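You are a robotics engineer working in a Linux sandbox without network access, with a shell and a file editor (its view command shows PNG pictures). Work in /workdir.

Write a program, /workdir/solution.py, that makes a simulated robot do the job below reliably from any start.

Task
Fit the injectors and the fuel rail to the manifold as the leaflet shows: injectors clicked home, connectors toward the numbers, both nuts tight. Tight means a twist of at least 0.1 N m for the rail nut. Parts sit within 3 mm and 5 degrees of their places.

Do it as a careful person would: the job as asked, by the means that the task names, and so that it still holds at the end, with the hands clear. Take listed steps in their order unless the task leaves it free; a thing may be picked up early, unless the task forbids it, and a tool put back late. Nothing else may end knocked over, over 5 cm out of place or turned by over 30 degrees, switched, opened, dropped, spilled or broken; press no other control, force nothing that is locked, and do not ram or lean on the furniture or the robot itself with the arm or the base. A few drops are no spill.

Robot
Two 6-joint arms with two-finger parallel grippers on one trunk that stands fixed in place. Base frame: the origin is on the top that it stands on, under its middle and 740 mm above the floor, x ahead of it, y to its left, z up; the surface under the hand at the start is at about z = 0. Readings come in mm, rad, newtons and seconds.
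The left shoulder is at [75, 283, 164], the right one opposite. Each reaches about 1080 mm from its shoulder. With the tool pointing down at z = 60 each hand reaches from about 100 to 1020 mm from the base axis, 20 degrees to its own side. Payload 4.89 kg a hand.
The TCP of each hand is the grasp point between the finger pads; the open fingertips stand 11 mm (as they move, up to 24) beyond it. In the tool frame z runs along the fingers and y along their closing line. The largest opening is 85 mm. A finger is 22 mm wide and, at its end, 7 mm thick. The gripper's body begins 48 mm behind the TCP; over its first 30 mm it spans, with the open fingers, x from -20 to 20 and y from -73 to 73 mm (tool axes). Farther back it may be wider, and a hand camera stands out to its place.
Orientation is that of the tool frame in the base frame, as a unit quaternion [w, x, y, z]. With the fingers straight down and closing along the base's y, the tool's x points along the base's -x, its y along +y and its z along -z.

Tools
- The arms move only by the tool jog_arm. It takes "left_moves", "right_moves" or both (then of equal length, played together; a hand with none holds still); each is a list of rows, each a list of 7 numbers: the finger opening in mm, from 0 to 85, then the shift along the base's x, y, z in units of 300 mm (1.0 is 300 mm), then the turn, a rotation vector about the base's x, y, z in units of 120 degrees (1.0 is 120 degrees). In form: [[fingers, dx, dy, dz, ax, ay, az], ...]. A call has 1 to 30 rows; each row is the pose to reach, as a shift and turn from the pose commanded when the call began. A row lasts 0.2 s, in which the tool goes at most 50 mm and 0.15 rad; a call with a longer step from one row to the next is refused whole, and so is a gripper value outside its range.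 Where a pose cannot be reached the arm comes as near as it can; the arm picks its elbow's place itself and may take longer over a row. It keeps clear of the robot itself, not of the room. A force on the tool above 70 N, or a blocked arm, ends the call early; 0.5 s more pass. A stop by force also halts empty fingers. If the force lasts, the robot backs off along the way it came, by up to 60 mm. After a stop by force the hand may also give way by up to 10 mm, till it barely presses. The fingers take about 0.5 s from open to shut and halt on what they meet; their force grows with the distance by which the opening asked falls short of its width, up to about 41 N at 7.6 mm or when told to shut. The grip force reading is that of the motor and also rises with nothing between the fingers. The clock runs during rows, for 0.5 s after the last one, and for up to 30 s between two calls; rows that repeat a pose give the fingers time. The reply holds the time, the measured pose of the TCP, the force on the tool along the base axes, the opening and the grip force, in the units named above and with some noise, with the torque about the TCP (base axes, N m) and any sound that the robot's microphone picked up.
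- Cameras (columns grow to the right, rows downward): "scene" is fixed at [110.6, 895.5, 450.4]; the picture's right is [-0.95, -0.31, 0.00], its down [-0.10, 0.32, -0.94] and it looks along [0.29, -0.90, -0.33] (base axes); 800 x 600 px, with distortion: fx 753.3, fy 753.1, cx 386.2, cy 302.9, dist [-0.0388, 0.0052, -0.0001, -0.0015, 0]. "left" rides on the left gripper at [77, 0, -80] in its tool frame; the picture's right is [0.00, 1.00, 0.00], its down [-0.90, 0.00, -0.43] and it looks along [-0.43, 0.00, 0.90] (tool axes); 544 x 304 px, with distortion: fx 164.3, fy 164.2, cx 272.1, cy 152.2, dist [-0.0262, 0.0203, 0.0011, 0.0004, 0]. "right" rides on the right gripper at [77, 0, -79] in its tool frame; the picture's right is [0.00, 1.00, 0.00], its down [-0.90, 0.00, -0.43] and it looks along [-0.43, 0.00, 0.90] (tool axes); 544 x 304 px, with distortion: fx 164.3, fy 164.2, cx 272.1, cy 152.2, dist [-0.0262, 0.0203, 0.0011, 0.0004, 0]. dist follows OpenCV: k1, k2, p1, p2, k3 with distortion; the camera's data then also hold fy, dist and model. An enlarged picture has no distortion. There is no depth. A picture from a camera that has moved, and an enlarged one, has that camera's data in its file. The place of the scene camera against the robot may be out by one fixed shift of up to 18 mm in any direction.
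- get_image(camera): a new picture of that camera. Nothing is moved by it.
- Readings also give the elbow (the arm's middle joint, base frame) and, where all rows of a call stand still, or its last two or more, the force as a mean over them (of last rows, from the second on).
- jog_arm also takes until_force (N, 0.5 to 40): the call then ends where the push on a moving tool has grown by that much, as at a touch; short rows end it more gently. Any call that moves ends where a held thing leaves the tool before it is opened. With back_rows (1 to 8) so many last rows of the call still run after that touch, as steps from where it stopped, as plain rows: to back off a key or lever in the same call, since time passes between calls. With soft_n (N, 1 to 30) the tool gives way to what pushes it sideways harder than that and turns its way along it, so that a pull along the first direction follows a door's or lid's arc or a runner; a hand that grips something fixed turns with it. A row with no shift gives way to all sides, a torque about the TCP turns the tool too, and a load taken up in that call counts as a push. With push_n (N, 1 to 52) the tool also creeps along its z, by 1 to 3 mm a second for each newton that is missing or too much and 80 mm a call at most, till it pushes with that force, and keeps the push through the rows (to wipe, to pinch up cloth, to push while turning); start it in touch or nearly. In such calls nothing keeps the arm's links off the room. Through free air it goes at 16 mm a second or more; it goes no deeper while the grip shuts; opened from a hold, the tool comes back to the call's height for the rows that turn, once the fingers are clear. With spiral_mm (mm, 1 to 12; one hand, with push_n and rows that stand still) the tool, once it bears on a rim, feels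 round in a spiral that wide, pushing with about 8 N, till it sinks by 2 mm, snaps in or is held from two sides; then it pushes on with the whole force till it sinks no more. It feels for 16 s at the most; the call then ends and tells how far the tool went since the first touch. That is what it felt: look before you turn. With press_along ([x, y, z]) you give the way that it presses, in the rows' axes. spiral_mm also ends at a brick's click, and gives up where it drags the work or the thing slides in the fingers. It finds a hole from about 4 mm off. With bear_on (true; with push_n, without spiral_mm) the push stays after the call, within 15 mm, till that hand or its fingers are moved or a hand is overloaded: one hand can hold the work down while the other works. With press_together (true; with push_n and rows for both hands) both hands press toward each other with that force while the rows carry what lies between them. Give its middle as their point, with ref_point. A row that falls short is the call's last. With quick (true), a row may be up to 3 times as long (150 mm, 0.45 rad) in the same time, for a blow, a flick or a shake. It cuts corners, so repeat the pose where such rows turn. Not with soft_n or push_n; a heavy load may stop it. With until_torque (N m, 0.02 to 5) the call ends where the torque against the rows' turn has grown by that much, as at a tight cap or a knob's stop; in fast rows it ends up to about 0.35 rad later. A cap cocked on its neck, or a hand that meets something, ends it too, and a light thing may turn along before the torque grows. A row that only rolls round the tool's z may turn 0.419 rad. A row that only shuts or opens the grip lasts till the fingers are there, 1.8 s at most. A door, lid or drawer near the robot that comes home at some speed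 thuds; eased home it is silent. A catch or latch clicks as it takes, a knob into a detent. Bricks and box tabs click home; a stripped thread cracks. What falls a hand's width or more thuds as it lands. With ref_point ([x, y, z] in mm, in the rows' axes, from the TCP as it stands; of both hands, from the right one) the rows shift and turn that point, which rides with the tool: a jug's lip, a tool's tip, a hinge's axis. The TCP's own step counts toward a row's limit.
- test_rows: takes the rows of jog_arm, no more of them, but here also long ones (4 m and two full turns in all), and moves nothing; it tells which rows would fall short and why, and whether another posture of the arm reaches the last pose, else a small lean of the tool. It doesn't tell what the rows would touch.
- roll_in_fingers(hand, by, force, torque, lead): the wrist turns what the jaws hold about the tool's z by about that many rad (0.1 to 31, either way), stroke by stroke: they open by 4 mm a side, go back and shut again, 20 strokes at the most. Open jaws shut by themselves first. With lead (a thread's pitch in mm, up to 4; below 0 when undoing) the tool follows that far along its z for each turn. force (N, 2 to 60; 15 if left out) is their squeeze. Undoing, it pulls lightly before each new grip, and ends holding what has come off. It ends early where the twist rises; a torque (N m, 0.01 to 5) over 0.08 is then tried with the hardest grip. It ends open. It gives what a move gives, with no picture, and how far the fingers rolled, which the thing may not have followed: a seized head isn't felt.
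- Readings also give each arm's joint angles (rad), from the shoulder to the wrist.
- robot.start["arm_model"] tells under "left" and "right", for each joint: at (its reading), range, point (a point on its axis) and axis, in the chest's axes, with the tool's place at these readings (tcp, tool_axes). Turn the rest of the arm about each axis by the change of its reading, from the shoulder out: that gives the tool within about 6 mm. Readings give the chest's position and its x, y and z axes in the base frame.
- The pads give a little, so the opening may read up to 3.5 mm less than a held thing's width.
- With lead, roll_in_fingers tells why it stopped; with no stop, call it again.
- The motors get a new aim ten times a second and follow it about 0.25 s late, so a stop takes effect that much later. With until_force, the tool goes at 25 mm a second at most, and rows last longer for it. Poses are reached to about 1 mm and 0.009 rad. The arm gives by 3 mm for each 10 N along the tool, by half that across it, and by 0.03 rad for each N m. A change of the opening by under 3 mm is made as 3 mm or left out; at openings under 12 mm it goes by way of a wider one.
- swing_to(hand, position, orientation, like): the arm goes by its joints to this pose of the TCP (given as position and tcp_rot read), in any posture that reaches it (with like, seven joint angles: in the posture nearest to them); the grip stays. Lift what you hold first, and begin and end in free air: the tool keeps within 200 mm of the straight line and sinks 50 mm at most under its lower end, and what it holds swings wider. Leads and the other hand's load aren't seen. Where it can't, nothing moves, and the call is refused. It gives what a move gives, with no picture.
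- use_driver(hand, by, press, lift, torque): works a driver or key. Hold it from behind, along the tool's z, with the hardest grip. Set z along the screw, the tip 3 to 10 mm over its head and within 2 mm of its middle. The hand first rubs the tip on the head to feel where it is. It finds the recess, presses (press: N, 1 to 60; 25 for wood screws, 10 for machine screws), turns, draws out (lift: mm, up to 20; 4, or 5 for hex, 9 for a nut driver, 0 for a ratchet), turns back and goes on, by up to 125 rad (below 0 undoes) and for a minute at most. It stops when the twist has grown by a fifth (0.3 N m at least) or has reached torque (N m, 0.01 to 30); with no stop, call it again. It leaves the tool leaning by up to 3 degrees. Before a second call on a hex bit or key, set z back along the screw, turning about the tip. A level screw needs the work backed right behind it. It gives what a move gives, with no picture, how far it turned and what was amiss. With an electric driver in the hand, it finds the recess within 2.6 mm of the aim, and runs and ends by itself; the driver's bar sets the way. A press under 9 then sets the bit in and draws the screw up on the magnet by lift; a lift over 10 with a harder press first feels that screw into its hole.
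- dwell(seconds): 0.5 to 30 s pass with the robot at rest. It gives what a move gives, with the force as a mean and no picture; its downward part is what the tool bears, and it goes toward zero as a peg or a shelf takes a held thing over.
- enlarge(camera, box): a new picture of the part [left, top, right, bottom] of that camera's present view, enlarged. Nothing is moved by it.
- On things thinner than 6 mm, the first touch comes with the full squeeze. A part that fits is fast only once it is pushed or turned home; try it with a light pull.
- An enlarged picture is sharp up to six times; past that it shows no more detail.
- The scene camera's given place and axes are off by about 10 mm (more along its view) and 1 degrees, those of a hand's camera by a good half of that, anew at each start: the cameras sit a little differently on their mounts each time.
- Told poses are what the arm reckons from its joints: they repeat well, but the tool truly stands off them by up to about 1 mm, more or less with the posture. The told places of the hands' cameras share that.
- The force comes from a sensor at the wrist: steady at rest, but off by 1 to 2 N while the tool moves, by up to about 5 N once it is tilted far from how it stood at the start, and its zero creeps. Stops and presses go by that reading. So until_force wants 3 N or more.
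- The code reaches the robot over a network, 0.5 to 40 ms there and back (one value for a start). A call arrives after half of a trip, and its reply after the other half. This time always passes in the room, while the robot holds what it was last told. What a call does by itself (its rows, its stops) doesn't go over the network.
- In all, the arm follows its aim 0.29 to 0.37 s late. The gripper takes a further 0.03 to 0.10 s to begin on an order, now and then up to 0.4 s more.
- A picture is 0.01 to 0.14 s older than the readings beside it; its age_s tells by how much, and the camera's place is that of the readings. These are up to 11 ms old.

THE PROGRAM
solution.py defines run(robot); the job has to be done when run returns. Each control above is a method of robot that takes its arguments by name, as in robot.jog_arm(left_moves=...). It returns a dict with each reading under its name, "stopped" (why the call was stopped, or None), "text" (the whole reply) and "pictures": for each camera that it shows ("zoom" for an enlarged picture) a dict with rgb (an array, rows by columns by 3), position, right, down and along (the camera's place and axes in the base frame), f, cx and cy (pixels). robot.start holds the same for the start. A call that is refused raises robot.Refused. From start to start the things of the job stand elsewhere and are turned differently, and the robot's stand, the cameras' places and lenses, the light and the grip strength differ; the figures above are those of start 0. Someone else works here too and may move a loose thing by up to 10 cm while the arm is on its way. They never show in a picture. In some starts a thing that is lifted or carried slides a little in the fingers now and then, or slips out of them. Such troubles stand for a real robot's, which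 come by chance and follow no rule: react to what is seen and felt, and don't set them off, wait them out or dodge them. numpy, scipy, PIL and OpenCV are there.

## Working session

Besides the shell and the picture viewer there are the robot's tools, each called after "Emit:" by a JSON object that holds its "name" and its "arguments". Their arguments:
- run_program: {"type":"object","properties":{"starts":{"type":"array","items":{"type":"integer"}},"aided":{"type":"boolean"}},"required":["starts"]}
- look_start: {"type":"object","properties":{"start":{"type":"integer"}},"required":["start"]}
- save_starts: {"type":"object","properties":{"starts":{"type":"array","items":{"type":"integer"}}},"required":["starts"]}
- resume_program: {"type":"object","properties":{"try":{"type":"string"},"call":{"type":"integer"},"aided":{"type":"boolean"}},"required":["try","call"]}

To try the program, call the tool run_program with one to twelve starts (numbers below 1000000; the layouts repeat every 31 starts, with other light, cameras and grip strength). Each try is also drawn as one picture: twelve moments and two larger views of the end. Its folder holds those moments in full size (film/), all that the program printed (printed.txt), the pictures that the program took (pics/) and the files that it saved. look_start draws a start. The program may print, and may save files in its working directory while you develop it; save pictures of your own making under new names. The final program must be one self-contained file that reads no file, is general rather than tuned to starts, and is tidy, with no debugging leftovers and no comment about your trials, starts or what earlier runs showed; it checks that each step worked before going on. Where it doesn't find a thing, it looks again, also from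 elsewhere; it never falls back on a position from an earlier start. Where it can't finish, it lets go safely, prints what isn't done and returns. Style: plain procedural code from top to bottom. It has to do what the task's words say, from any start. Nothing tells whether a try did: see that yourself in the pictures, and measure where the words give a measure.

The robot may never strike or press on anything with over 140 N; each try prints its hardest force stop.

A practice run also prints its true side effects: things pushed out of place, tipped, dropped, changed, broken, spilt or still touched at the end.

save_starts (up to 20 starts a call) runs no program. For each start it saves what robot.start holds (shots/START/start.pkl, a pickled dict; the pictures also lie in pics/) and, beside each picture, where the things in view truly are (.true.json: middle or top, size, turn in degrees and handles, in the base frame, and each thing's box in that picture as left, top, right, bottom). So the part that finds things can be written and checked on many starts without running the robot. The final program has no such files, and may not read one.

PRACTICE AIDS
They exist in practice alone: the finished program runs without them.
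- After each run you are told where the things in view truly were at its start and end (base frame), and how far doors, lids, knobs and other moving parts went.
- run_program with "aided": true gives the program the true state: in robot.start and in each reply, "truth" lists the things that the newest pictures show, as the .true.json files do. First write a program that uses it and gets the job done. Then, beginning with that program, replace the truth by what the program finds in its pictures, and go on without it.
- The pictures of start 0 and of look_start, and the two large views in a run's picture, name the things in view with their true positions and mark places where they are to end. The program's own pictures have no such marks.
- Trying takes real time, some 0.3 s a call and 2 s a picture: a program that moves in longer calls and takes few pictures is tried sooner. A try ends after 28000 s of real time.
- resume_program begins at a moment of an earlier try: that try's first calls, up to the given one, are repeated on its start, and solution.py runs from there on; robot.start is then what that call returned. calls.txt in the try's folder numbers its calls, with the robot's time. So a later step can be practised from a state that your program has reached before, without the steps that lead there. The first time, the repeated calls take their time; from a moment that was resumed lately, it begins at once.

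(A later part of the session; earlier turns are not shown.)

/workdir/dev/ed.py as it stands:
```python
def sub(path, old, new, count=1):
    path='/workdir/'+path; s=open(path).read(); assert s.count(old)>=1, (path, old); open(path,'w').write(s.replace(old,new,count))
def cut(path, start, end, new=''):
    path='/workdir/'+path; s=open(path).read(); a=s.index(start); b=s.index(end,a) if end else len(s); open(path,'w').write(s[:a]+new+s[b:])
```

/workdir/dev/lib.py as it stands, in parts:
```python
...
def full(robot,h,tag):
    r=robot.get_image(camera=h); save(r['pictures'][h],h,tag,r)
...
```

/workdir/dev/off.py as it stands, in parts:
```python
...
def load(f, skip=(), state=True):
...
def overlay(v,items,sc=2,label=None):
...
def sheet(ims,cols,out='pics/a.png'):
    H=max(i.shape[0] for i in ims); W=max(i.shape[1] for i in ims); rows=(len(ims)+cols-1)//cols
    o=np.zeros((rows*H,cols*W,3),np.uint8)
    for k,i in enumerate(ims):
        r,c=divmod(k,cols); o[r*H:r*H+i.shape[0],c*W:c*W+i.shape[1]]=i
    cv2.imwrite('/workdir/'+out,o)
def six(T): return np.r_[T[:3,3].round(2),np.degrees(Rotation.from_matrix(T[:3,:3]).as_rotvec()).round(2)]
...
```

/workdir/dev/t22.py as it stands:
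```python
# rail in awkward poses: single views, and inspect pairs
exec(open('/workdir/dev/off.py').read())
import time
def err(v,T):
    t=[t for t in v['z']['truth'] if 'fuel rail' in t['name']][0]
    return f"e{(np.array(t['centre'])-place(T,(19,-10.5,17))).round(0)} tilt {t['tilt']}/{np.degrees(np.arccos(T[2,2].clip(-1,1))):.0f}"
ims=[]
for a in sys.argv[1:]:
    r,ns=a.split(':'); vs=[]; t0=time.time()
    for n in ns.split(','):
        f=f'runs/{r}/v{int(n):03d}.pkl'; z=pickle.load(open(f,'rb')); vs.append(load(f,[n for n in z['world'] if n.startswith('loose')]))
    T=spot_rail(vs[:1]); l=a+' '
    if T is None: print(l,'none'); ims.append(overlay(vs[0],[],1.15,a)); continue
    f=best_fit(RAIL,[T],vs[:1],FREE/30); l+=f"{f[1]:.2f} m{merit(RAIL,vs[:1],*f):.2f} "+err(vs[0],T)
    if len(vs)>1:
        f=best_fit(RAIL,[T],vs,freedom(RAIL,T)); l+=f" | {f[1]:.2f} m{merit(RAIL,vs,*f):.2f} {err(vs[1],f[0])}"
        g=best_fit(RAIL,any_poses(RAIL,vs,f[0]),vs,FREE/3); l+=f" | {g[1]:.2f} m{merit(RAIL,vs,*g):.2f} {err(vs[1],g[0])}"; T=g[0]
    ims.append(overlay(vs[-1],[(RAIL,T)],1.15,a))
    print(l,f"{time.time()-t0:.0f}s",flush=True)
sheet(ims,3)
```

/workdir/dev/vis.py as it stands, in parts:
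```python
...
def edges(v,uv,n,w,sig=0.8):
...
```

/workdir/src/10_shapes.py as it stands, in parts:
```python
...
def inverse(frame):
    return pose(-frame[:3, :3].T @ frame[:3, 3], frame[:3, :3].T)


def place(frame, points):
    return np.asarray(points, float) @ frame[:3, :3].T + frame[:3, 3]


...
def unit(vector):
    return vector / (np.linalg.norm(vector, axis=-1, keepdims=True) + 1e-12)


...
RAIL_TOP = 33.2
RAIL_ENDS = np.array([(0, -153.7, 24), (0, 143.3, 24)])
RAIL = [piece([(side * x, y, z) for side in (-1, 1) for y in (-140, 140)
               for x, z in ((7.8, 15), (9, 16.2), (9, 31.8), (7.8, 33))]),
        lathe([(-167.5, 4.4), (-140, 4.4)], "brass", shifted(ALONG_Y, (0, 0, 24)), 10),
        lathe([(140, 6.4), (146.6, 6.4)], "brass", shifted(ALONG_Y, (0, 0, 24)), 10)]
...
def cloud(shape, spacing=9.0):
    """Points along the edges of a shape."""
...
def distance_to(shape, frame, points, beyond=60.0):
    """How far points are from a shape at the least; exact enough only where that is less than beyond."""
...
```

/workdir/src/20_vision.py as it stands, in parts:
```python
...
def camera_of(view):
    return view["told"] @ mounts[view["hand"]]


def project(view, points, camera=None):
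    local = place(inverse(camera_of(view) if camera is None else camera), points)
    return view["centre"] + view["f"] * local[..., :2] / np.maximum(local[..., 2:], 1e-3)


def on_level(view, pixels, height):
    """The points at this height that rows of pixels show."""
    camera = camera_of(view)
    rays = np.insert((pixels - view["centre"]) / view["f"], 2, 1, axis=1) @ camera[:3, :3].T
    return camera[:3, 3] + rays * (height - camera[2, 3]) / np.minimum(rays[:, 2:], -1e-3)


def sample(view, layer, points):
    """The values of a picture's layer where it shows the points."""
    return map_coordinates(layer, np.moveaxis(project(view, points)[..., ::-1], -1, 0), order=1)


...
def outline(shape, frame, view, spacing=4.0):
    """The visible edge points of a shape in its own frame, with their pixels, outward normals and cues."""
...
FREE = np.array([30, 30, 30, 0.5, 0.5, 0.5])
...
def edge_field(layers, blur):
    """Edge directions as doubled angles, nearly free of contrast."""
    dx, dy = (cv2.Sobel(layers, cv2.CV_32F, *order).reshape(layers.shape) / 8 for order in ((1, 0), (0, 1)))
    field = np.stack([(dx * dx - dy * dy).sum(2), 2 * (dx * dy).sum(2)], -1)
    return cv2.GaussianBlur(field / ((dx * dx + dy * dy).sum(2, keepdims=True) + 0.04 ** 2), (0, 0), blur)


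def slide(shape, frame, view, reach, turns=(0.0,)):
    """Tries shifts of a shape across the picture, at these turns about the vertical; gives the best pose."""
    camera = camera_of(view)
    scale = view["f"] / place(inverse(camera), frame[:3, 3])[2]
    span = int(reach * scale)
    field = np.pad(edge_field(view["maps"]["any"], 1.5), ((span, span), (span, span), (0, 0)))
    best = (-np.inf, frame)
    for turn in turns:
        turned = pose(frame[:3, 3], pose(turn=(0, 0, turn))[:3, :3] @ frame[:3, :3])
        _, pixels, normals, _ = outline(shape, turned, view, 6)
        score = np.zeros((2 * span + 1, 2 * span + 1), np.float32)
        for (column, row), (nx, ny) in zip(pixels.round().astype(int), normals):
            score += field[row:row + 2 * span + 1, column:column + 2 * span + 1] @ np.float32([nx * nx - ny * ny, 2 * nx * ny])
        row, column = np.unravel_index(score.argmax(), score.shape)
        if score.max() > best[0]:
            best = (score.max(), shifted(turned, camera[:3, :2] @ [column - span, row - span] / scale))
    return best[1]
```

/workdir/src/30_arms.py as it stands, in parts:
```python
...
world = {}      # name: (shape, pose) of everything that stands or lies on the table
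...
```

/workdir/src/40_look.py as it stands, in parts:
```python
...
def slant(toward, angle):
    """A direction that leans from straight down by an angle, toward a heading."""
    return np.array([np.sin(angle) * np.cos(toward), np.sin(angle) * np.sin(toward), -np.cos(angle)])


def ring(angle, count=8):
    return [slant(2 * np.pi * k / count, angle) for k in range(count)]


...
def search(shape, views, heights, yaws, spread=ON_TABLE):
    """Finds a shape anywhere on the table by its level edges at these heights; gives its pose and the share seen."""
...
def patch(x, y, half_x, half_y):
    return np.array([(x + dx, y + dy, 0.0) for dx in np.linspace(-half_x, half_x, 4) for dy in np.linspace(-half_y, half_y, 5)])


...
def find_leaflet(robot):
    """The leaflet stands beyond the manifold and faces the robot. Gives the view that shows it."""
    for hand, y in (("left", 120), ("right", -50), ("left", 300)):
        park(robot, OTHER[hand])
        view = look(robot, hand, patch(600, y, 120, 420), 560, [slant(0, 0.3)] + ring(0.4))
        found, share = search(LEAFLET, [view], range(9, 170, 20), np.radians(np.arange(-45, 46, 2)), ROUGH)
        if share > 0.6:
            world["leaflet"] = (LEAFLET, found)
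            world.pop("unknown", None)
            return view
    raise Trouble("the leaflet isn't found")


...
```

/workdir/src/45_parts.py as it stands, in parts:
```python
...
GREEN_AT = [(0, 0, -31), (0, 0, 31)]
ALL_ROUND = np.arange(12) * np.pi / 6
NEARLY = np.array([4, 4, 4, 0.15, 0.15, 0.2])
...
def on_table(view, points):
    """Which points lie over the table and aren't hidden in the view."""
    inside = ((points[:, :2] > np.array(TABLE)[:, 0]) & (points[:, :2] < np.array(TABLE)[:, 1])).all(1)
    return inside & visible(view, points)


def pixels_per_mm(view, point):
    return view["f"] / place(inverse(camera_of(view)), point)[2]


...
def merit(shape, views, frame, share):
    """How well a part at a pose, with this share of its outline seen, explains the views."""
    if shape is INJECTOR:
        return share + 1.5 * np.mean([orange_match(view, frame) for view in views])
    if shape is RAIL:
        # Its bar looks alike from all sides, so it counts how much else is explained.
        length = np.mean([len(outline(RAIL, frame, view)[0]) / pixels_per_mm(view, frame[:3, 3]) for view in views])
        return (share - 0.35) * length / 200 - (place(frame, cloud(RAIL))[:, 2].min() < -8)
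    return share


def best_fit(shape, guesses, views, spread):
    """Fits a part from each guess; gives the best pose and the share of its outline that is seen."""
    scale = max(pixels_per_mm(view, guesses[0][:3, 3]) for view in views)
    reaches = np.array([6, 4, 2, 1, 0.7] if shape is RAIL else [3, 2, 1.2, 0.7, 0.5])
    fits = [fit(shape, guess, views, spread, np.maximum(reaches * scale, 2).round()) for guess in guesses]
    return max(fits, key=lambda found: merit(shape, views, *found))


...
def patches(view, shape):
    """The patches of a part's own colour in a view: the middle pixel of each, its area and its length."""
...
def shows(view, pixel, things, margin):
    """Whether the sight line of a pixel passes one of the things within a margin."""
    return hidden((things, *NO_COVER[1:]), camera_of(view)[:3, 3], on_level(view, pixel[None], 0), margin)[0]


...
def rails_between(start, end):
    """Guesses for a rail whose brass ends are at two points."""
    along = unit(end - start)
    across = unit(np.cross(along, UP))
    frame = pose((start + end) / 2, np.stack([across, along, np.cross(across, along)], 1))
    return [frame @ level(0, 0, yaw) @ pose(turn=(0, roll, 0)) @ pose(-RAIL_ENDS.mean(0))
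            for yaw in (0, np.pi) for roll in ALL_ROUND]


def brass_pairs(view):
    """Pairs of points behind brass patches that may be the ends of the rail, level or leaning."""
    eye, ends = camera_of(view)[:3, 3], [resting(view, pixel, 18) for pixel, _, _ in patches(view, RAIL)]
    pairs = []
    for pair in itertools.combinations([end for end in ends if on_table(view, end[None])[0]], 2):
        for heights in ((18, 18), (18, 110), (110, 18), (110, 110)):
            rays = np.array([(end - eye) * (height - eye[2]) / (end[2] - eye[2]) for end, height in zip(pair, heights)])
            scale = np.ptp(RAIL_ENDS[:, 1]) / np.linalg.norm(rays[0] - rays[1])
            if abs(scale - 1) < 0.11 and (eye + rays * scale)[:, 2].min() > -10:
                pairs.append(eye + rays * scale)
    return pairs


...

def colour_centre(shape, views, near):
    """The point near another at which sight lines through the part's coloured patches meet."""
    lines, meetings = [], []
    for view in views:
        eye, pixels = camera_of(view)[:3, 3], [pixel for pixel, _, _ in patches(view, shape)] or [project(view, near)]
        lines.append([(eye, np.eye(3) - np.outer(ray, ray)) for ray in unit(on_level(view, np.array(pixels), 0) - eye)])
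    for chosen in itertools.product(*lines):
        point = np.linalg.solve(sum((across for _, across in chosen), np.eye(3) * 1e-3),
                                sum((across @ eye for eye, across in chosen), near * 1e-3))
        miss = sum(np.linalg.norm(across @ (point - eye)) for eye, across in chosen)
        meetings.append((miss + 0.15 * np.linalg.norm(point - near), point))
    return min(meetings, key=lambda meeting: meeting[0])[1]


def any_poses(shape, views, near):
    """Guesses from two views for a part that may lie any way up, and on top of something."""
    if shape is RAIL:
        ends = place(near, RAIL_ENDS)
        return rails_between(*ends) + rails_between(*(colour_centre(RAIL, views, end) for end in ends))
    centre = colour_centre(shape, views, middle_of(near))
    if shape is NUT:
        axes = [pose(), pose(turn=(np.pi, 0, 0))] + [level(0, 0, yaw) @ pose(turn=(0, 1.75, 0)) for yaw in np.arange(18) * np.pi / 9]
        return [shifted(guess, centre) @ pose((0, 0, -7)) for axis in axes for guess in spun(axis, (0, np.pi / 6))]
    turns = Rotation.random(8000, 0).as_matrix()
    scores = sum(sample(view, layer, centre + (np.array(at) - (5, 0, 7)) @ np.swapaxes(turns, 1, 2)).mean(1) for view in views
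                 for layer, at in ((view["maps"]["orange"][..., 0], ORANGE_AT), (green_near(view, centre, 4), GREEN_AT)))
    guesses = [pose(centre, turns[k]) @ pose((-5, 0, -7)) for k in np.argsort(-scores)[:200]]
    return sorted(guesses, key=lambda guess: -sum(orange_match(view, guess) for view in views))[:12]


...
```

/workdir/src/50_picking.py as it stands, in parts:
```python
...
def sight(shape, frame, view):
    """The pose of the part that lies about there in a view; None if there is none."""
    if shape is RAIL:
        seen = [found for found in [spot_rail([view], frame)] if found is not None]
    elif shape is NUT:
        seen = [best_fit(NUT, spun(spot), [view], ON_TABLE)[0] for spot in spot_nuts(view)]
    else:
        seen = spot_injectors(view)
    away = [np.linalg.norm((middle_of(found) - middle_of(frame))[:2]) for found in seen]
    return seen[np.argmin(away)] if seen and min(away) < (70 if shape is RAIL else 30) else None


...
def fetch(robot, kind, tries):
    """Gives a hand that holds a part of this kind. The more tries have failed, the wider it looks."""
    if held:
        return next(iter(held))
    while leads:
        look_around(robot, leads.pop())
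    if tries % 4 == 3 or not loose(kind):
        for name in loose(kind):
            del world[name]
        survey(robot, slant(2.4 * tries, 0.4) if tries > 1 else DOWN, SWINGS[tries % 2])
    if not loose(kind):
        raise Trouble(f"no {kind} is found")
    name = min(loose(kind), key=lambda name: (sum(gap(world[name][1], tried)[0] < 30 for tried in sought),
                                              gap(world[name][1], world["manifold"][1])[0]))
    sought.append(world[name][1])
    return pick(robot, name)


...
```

View /workdir/pics/a.png

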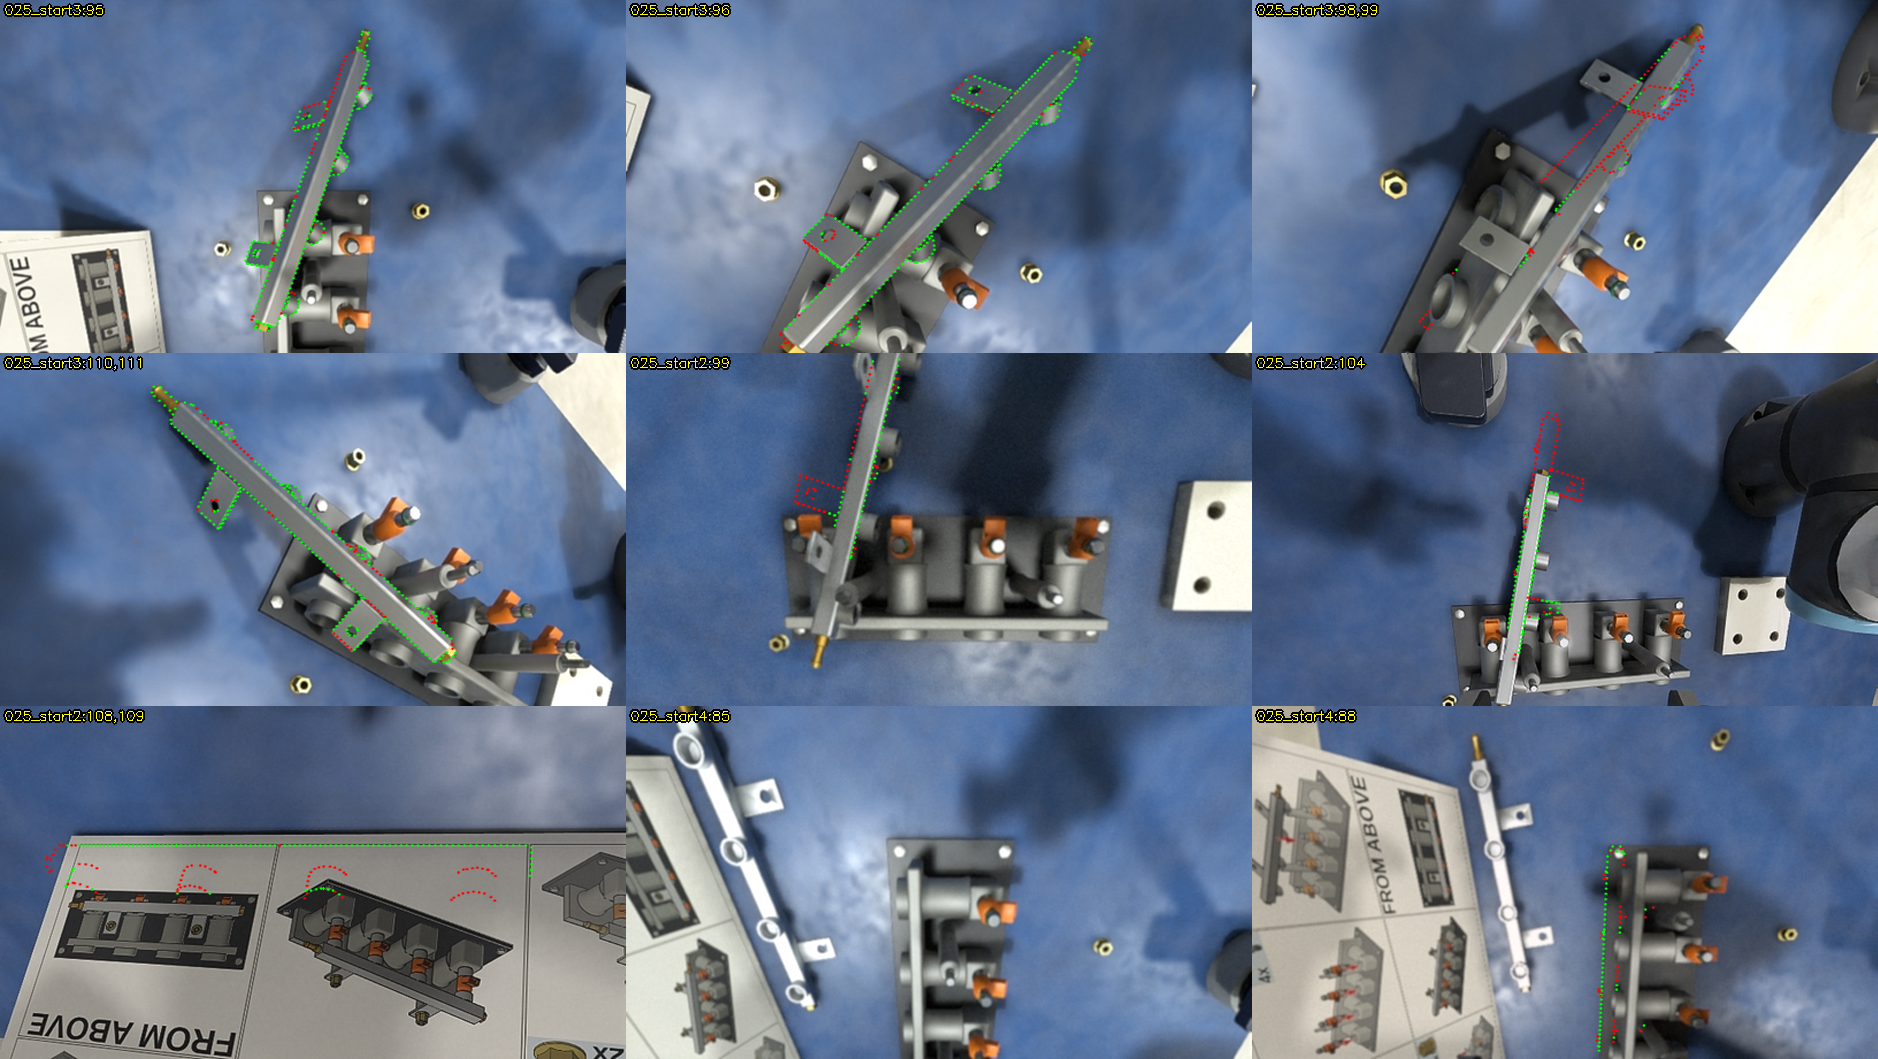

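```bash
cd /workdir && cat > /tmp/e6.py <<'EOF'
exec(open('/workdir/dev/ed.py').read())
cut('src/45_parts.py','def brass_pairs(','def colour_centre(','''def bars_in(view):
    """The likeliest places of the rail's two ends: its bar shows as two long edges that run from a brass patch."""
    field, eye, span = edge_field(view["maps"]["any"], 2), camera_of(view)[:3, 3], np.ptp(RAIL_ENDS[:, 1])
    others = [thing for name, thing in world.items() if name.startswith(("leaflet", "rack", "injector"))]
    pixels = [pixel for pixel, _, _ in patches(view, RAIL) if not shows(view, pixel, others, 2.0)]
    heights, yaws, bars = np.arange(15.0, 120, 25), np.radians(np.arange(360)), []
    for pixel, near, far in itertools.product(pixels, heights, heights):
        start, ways = on_level(view, pixel[None], near)[0], slant(yaws, np.full(360, np.arccos((near - far) / span))).T
        points = start + ways[:, None] * np.linspace(20, span - 20, 18)[:, None]
        across = 10 * unit(np.cross(ways[:, None], points - eye))
        sides = project(view, np.array([points + across, points - across]))
        scores = edge_strength(field, sides, unit(sides[0] - sides[1])).mean((0, 2))
        scores += 0.2 * sample(view, view["maps"]["brass"][..., 0], start + ways * span)
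        if on_table(view, start[None])[0]:
            bars.append((scores.max(), start, start + ways[scores.argmax()] * span))
    return [bar[1:] for bar in sorted(bars, key=lambda bar: -bar[0])[:10] if bar[0] > 0.15]


def likeliest(guesses, views):
    """The few guesses for the rail whose outlines lie best on edges."""
    fields = [edge_field(view["maps"]["any"], 2) for view in views]
    return sorted(guesses, key=lambda guess: -sum(edge_strength(field, *outline(RAIL, guess, view)[1:3]).sum()
                                                  for view, field in zip(views, fields)))[:14]


def spot_rail(views, expected=()):
    """The pose of the rail in the views, upright on the table or else any way up; None if it isn't seen."""
    best = search(RAIL, views, (RAIL_TOP,), np.radians(np.arange(0, 360, 3)))
    for view in views:
        if merit(RAIL, views, *best) < 0.55:
            guesses = [guess for bar in bars_in(view) for guess in rails_between(*bar)]
            guesses = [*likeliest(guesses, [view]), *expected]
            other = best_fit(RAIL, guesses, [view], FREE / 3) if guesses else best
            best = other if merit(RAIL, views, *other) > merit(RAIL, views, *best) + 0.04 else best
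    return best[0] if merit(RAIL, views, *best) > 0.27 else None


''')
sub('src/45_parts.py','''        return rails_between(*ends) + rails_between(*(colour_centre(RAIL, views, end) for end in ends))
''','''        bars = [ends, [colour_centre(RAIL, views, end) for end in ends], *bars_in(views[0]), *bars_in(views[1])]
        return likeliest([guess for bar in bars for guess in rails_between(*bar)], views)
''')
cut('src/45_parts.py','        length = np.mean([len(outline(RAIL','    return share\n','''        length = max(len(outline(RAIL, frame, view)[0]) / pixels_per_mm(view, frame[:3, 3]) for view in views)
        points = place(frame, RAIL_CLOUD)
        depths = [points[:, 2]] + [distance_to(*world[name], points, 1) for name in ("manifold", "leaflet")]
        return (share - 0.35) * length / 200 - 3 * np.mean(np.min(depths, 0) < -4)
''')
sub('src/45_parts.py','ALL_ROUND = np','RAIL_CLOUD = cloud(RAIL)\nALL_ROUND = np')
sub('src/50_picking.py','spot_rail([view], frame)','spot_rail([view], [frame])')
sub('src/20_vision.py','def slide(','''def edge_strength(field, pixels, normals):
    """How clearly an edge field has edges at these pixels with these normals."""
    ways, spots = (normals @ (1, 1j)) ** 2, np.moveaxis(pixels[..., ::-1], -1, 0)
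    return ways.real * map_coordinates(field[..., 0], spots, order=1) + ways.imag * map_coordinates(field[..., 1], spots, order=1)


def slide(''')
EOF
python3 /tmp/e6.py; OMP_NUM_THREADS=1 python3 dev/t22.py 025_start3:95 025_start3:96 025_start3:98,99 025_start3:110,111 025_start2:99 025_start2:104 025_start2:108,109 025_start4:85 025_start4:88 023_start9:76,77 023_start9:98,99 023_start9:111,112 2>&1 | tail -14
```

```text
025_start3:95 0.80 m0.65 e[ 0.  1. -2.] tilt 53/53 5s
025_start3:96 0.82 m0.62 e[-1.  1. -3.] tilt 53/53 6s
025_start3:98,99 0.67 m0.43 e[ 3.  2. -5.] tilt 53/61 | 0.60 m0.33 e[-0.  1. -5.] tilt 53/54 | 0.81 m0.63 e[-0.  1. -1.] tilt 53/52 21s
025_start3:110,111 0.87 m0.73 e[-0.  1. -2.] tilt 53/53 | 0.82 m0.67 e[-0.  1. -0.] tilt 53/53 | 0.82 m0.66 e[-0.  1. -0.] tilt 53/53 21s
025_start2:99 0.68 m0.32 e[-1. -2.  2.] tilt 97/88 5s
025_start2:104 0.94 m0.71 e[-1. -2.  8.] tilt 97/93 4s
025_start2:108,109  none
025_start4:85  none
025_start4:88  none
023_start9:76,77 0.77 m0.60 e[ 1. -1.  1.] tilt 1/3 | 0.78 m0.61 e[ 0. -1.  1.] tilt 1/1 | 0.79 m0.62 e[ 0. -1.  1.] tilt 1/1 23s
023_start9:98,99  none
023_start9:111,112  none
```

View /workdir/pics/a.png

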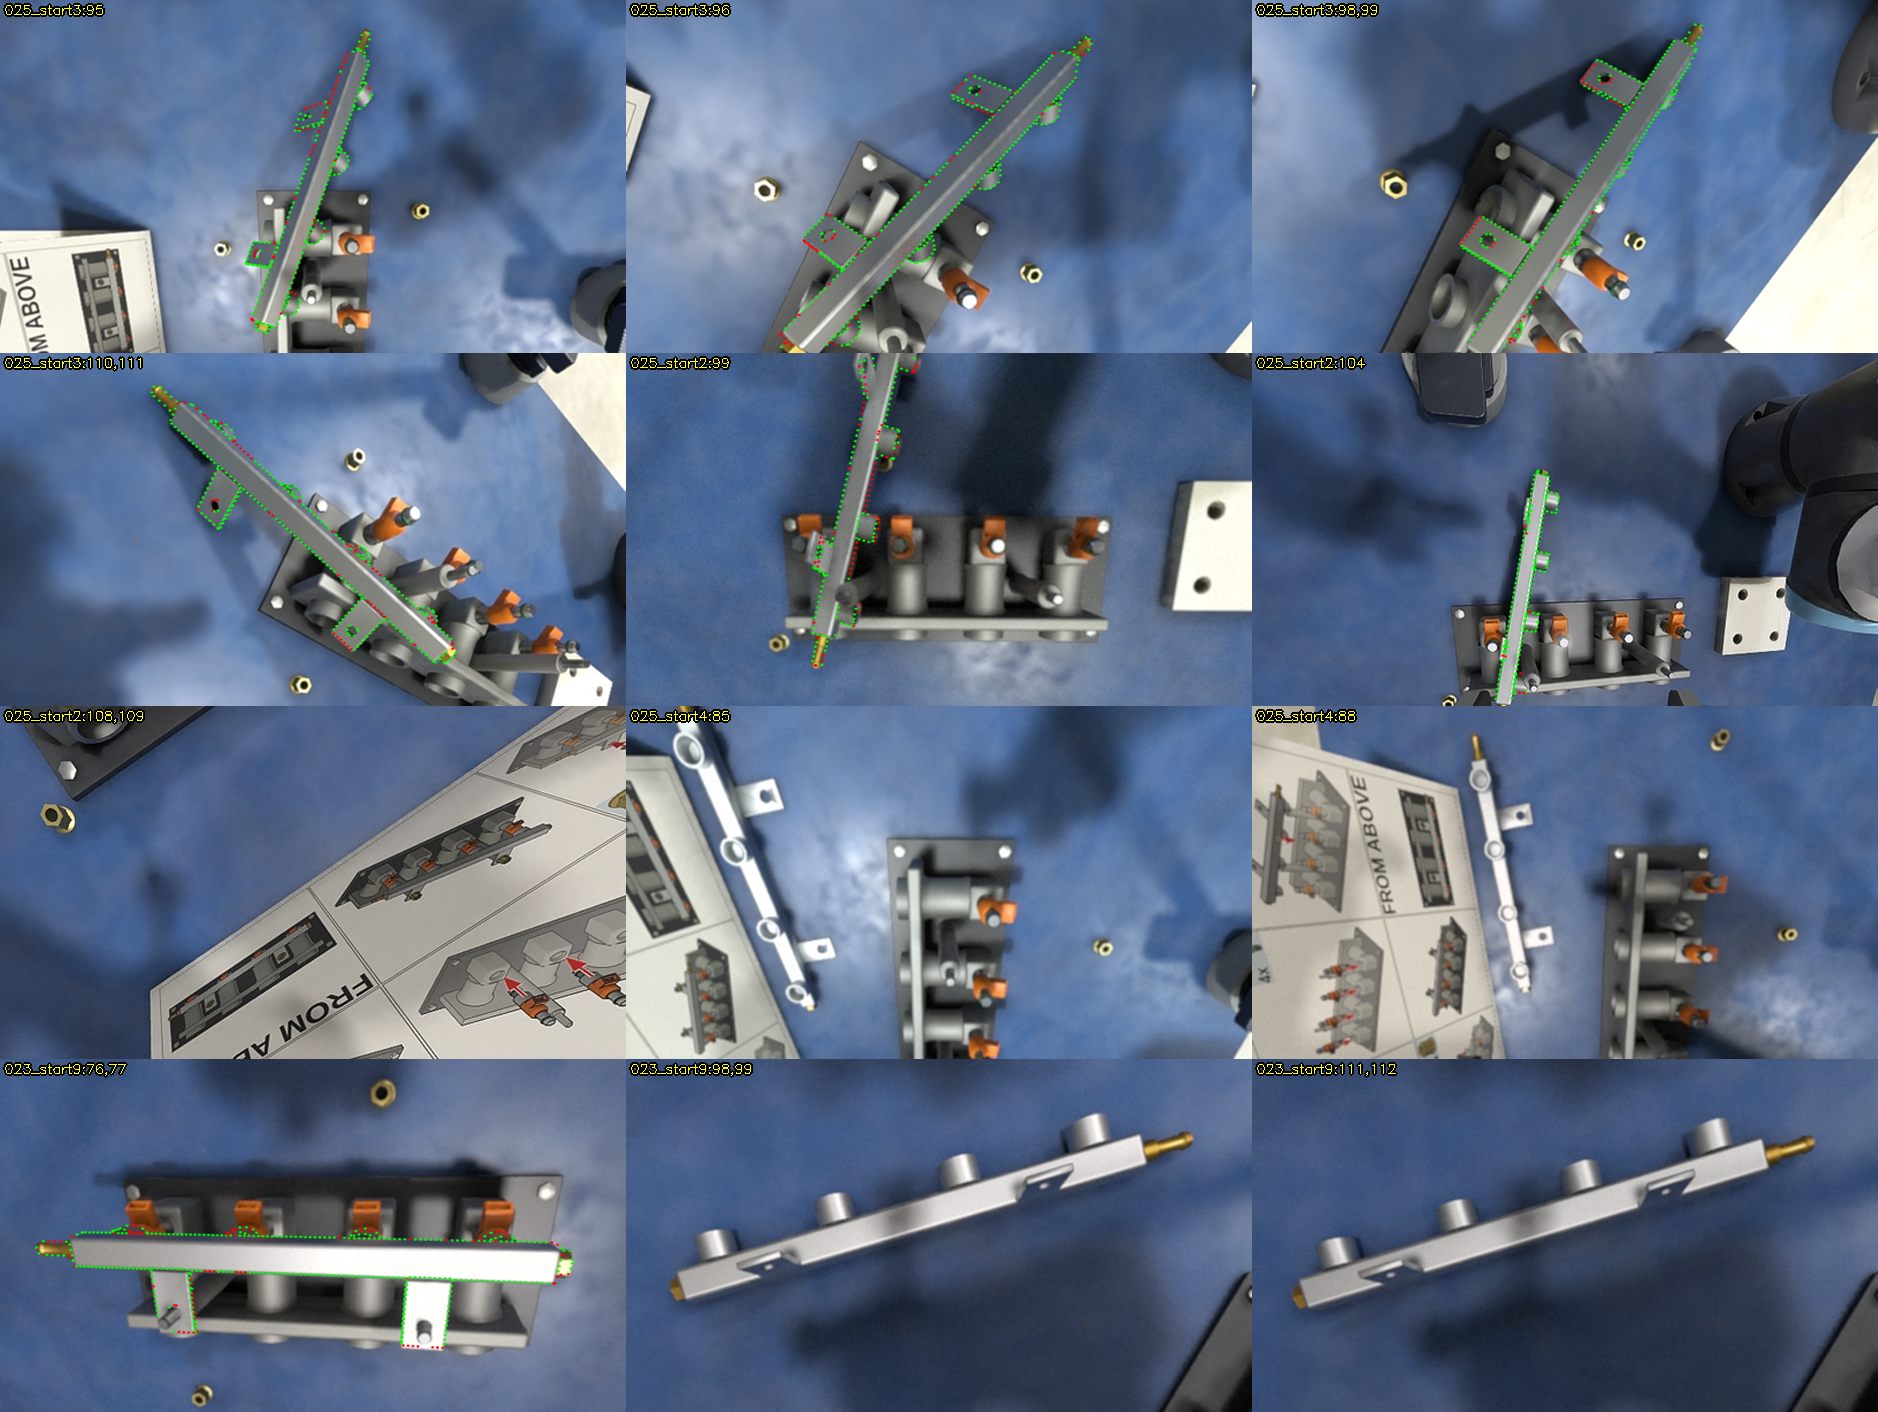

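```bash
cd /workdir && cat > /tmp/t.py <<'EOF'
exec(open('/workdir/dev/off.py').read())
for a in ('023_start9:98','025_start4:88','025_start4:85'):
    r,n=a.split(':'); f=f'runs/{r}/v{int(n):03d}.pkl'; z=pickle.load(open(f,'rb')); v=load(f,[n for n in z['world'] if n.startswith('loose')])
    print(a,[(p.round(),round(A),round(l)) for p,A,l in patches(v,RAIL)][:6], [t['centre'] for t in z['truth'] if t['name']=='fuel rail'])
    B=bars_in(v); print(np.array(B).reshape(-1,6)[:5].round())
    if not B: continue
    G=likeliest([g for b in B for g in rails_between(*b)],[v])
    for g in G[:5]:
        F,s=best_fit(RAIL,[g],[v],FREE/3); print(six(g).round(),six(F).round(),round(s,2),round(merit(RAIL,[v],F,s),2), place(F,RAIL_CLOUD)[:,2].min().round())
EOF
python3 /tmp/t.py
```

```text
023_start9:98 [(array([470.,  74.]), 255, 30), (array([ 45., 200.]), 100, 14)] [[315.0, -318.0, 30.0]]
[[ 429. -421.   15.  219. -211.   15.]
 [ 220. -211.   15.  430. -421.   15.]
 [ 429. -421.   15.  227. -205.   40.]
 [ 426. -407.   40.  209. -205.   15.]
 [ 233. -214.   40.  435. -430.   15.]]
[ 311. -337.   15. -101.  -42. -101.] [ 310. -337.    8. -101.  -42. -101.] 0.43 0.09 -5.0
[ 315. -333.   28.  -99.  -48. -103.] [ 314. -336.   19.  -98.  -48. -104.] 0.45 0.15 -3.0
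[ 314. -333.   27. -102.  -35.  -99.] [ 313. -334.   21. -102.  -36.  -99.] 0.41 0.08 0.0
[ 310. -337.   15. -101.  -42. -101.] [ 310. -337.    8. -100.  -43. -101.] 0.43 0.1 -5.0
[ 318. -330.   39. -103.  -29.  -97.] [ 316. -331.   32. -103.  -27.  -97.] 0.41 0.09 -4.0
025_start4:88 [(array([407.,  30.]), 360, 26), (array([194.,  36.]), 321, 34), (array([464., 198.]), 414, 27), (array([22., 74.]), 38, 10), (array([54., 92.]), 47, 8), (array([ 52., 114.]), 47, 8)] [[550.0, -102.0, 17.0]]
[[ 596. -237.   15.  540.   54.   15.]
 [ 596. -237.   15.  540.   53.   40.]
 [ 596. -237.   15.  535.   49.   65.]
 [ 596. -237.   15.  532.   43.   90.]
 [ 596. -237.   15.  529.   34.  115.]]
[ 560.  -83.   90.   19. -177.  -15.] [560. -87.  88. -17. 175.  17.] 0.47 -0.21 29.0
[ 564.  -98.   77.   20. -176.  -23.] [564. -99.  73. -18. 175.  23.] 0.53 -0.4 2.0
[ 560.  -86.   40.   -1.   14. -167.] [ 566.  -88.   36.   11.   18. -168.] 0.54 -0.39 11.0
[ 540.  -92.   52.  -84.    3. -142.] [ 544.  -92.   53.  -83.   -0. -145.] 0.38 -0.26 31.0
[583. -75.  66.  17. -88.   2.] [583. -73.  65.  17. -95.  -0.] 0.56 -0.4 27.0
025_start4:85 [(array([52.,  2.]), 92, 13), (array([321., 177.]), 835, 39), (array([414., 210.]), 298, 21), (array([314., 244.]), 957, 41), (array([160., 262.]), 82, 10)] [[550.0, -102.0, 17.0]]
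[[218. -45.  65. 511. -60. 115.]
 [218. -45.  65. 509.  11.  90.]]
[374. -41.  70.  31.  15. -88.] [376. -38.  65.  22.  20. -89.] 0.14 -0.32 57.0
[ 357.  -18.  101. -136.  112.   -5.] [ 358.  -20.  100. -136.  110.    0.] 0.15 -0.3 58.0
[371. -74.  79. -42. -53. -88.] [370. -73.  84. -46. -56. -87.] 0.15 -0.29 56.0
[ 355.  -64.  110. -106.  107.   19.] [ 357.  -63.  109. -104.  108.   22.] 0.18 -0.23 44.0
[371. -29.  91.  76.  60. -64.] [371. -28.  91.  74.  65. -66.] 0.15 -0.29 33.0
```

```bash
cd /workdir && cat > /tmp/t.py <<'EOF'
exec(open('/workdir/dev/off.py').read())
ims=[]
for a in ('023_start9:98','025_start4:88'):
    r,n=a.split(':'); f=f'runs/{r}/v{int(n):03d}.pkl'; z=pickle.load(open(f,'rb')); v=load(f,[n for n in z['world'] if n.startswith('loose')])
    B=bars_in(v); G=rails_between(*B[0])
    R=[best_fit(RAIL,[g],[v],FREE/3) for g in G]; F,s=max(R,key=lambda r:r[1]); print(six(F),s,merit(RAIL,[v],F,s))
    ims.append(overlay(v,[(RAIL,F),world['leaflet']],1.7,a))
sheet(ims,2)
EOF
python3 /tmp/t.py
```

```text
[ 308.57 -339.6    14.41 -116.57  -47.57  -87.17] 0.5366794535358675 0.23055949166735457
[566.19 -89.33  34.81 -16.83 177.29   3.94] 0.818243855876582 -0.7604579485330162
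```

View /workdir/pics/a.png

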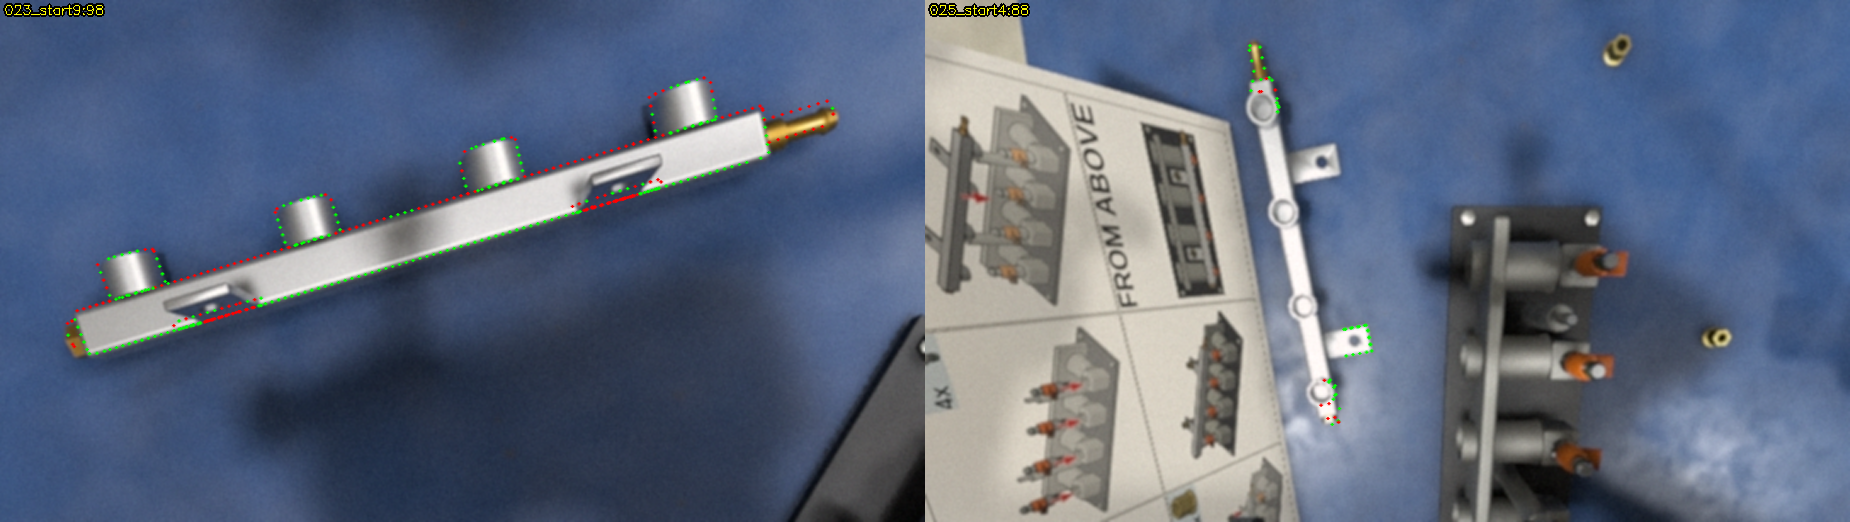

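```bash
cd /workdir && cat > /tmp/e7.py <<'EOF'
exec(open('/workdir/dev/ed.py').read())
sub('src/45_parts.py','for yaw in (0, np.pi) for roll in ALL_ROUND]','for yaw in (0, np.pi) for roll in np.radians(np.arange(-96, 264, 15))]')
sub('src/45_parts.py','heights, yaws, bars = np.arange(15.0, 120, 25)','heights, yaws, bars = (9, 24, 45, 70, 95, 120)')
sub('src/45_parts.py','[:10] if bar[0] > 0.15]','[:8] if bar[0] > 0.15]')
sub('src/40_look.py','[slant(0, 0.3)] + ring(0.4))','[slant(0, 0.3)] + ring(0.4), skip=["leaflet"])')
sub('src/50_picking.py','''    while leads:
''','''    if leads and kind == "rail":
        # A rail that falls may push the leaflet aside.
        find_leaflet(robot)
    while leads:
''')
EOF
python3 /tmp/e7.py; sed -i "s/vs.append(load(f,\[n for n in z\['world'\] if n.startswith('loose')\]))/vs.append(load(f,[n for n in z['world'] if n.startswith('loose') or (n=='leaflet' and 'start4' in r)])); world['leaflet']=(LEAFLET,shifted(world['leaflet'][1],(40*('start4' in r),0,0)))/" dev/t22.py;  OMP_NUM_THREADS=1 python3 dev/t22.py 025_start3:95 025_start3:98 025_start2:99 025_start2:104 025_start2:108 025_start4:85 025_start4:88 023_start9:76 023_start9:79,80 023_start9:89 023_start9:92 023_start9:95 023_start9:98,99 023_start9:111,112 025_start18:92 025_start18:93 2>&1 | tail -18
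```

```text
025_start3:95 0.80 m0.66 e[-0.  1. -2.] tilt 53/53 7s
025_start3:98 0.79 m0.61 e[-0.  1. -1.] tilt 53/52 7s
025_start2:99  none
025_start2:104 0.79 m0.43 e[-25.   5.  -6.] tilt 97/95 6s
025_start2:108  none
025_start4:85 0.70 m0.42 e[ 0. -0. -0.] tilt 180/178 6s
025_start4:88 0.82 m0.57 e[-1.  0.  2.] tilt 180/172 7s
023_start9:76 0.79 m0.61 e[ 0. -1.  2.] tilt 1/2 8s
023_start9:79,80 0.67 m0.34 e[2. 0. 1.] tilt 96/86 | 0.74 m0.54 e[1. 1. 2.] tilt 96/89 | 0.75 m0.54 e[1. 1. 2.] tilt 96/88 35s
023_start9:89 0.84 m0.57 e[-0.  1.  1.] tilt 96/95 7s
023_start9:92 0.83 m0.62 e[0. 1. 3.] tilt 96/91 7s
023_start9:95 0.85 m0.55 e[-2.  1.  2.] tilt 96/91 7s
023_start9:98,99  none
023_start9:111,112  none
025_start18:92 0.78 m0.59 e[ 2. -0. -3.] tilt 180/176 7s
025_start18:93 0.86 m0.68 e[-0. -1.  1.] tilt 180/179 7s
```

```bash
cd /workdir && cat > /tmp/t.py <<'EOF'
exec(open('/workdir/dev/off.py').read())
ims=[]
for a in ('023_start9:98',):
    r,n=a.split(':'); f=f'runs/{r}/v{int(n):03d}.pkl'; z=pickle.load(open(f,'rb')); v=load(f,[n for n in z['world'] if n.startswith('loose')])
    B=bars_in(v); G=rails_between(*B[0]); print(np.array(B[0]).round())
    for k in (0,1,23,24,25,47):
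        g=G[k]; F,s=best_fit(RAIL,[g],[v],FREE/3); print(k,six(g).round(),six(inverse(g)@F).round(1),round(s,2),round(merit(RAIL,[v],F,s),2))
        if k in(0,24): ims+=[overlay(v,[(RAIL,g)],1.7,a),overlay(v,[(RAIL,F)],1.7,a)]
sheet(ims,2)
EOF
python3 /tmp/t.py
```

```text
[[ 429. -424.    9.]
 [ 219. -214.    9.]]
0 [ 338. -299.   12.   37.  -91.   34.] [-27.1   2.1  11.1   0.1  22.5   0.4] 0.63 -1.71
1 [ 337. -299.    5.   32.  -76.   37.] [-28.9   3.8   5.2  -0.    7.3  -0.2] 0.55 -2.49
23 [ 336. -300.   18.   43. -104.   30.] [  1.2   2.4   2.7   1.  -16.6   0.9] 0.27 -0.48
24 [ 311. -340.   12. -107.  -44.  -96.] [-0.1 -2.1 -1.3 -0.8 -5.4  0.7] 0.45 0.09
25 [ 311. -340.    5.  -92.  -38. -107.] [ 0.1 -1.  -0.3 -0.6 -5.2  0.2] 0.38 -0.16
47 [ 312. -339.   18. -121.  -50.  -83.] [-4.6 -2.3 -0.9 -0.5  4.5  0.3] 0.52 0.12
```

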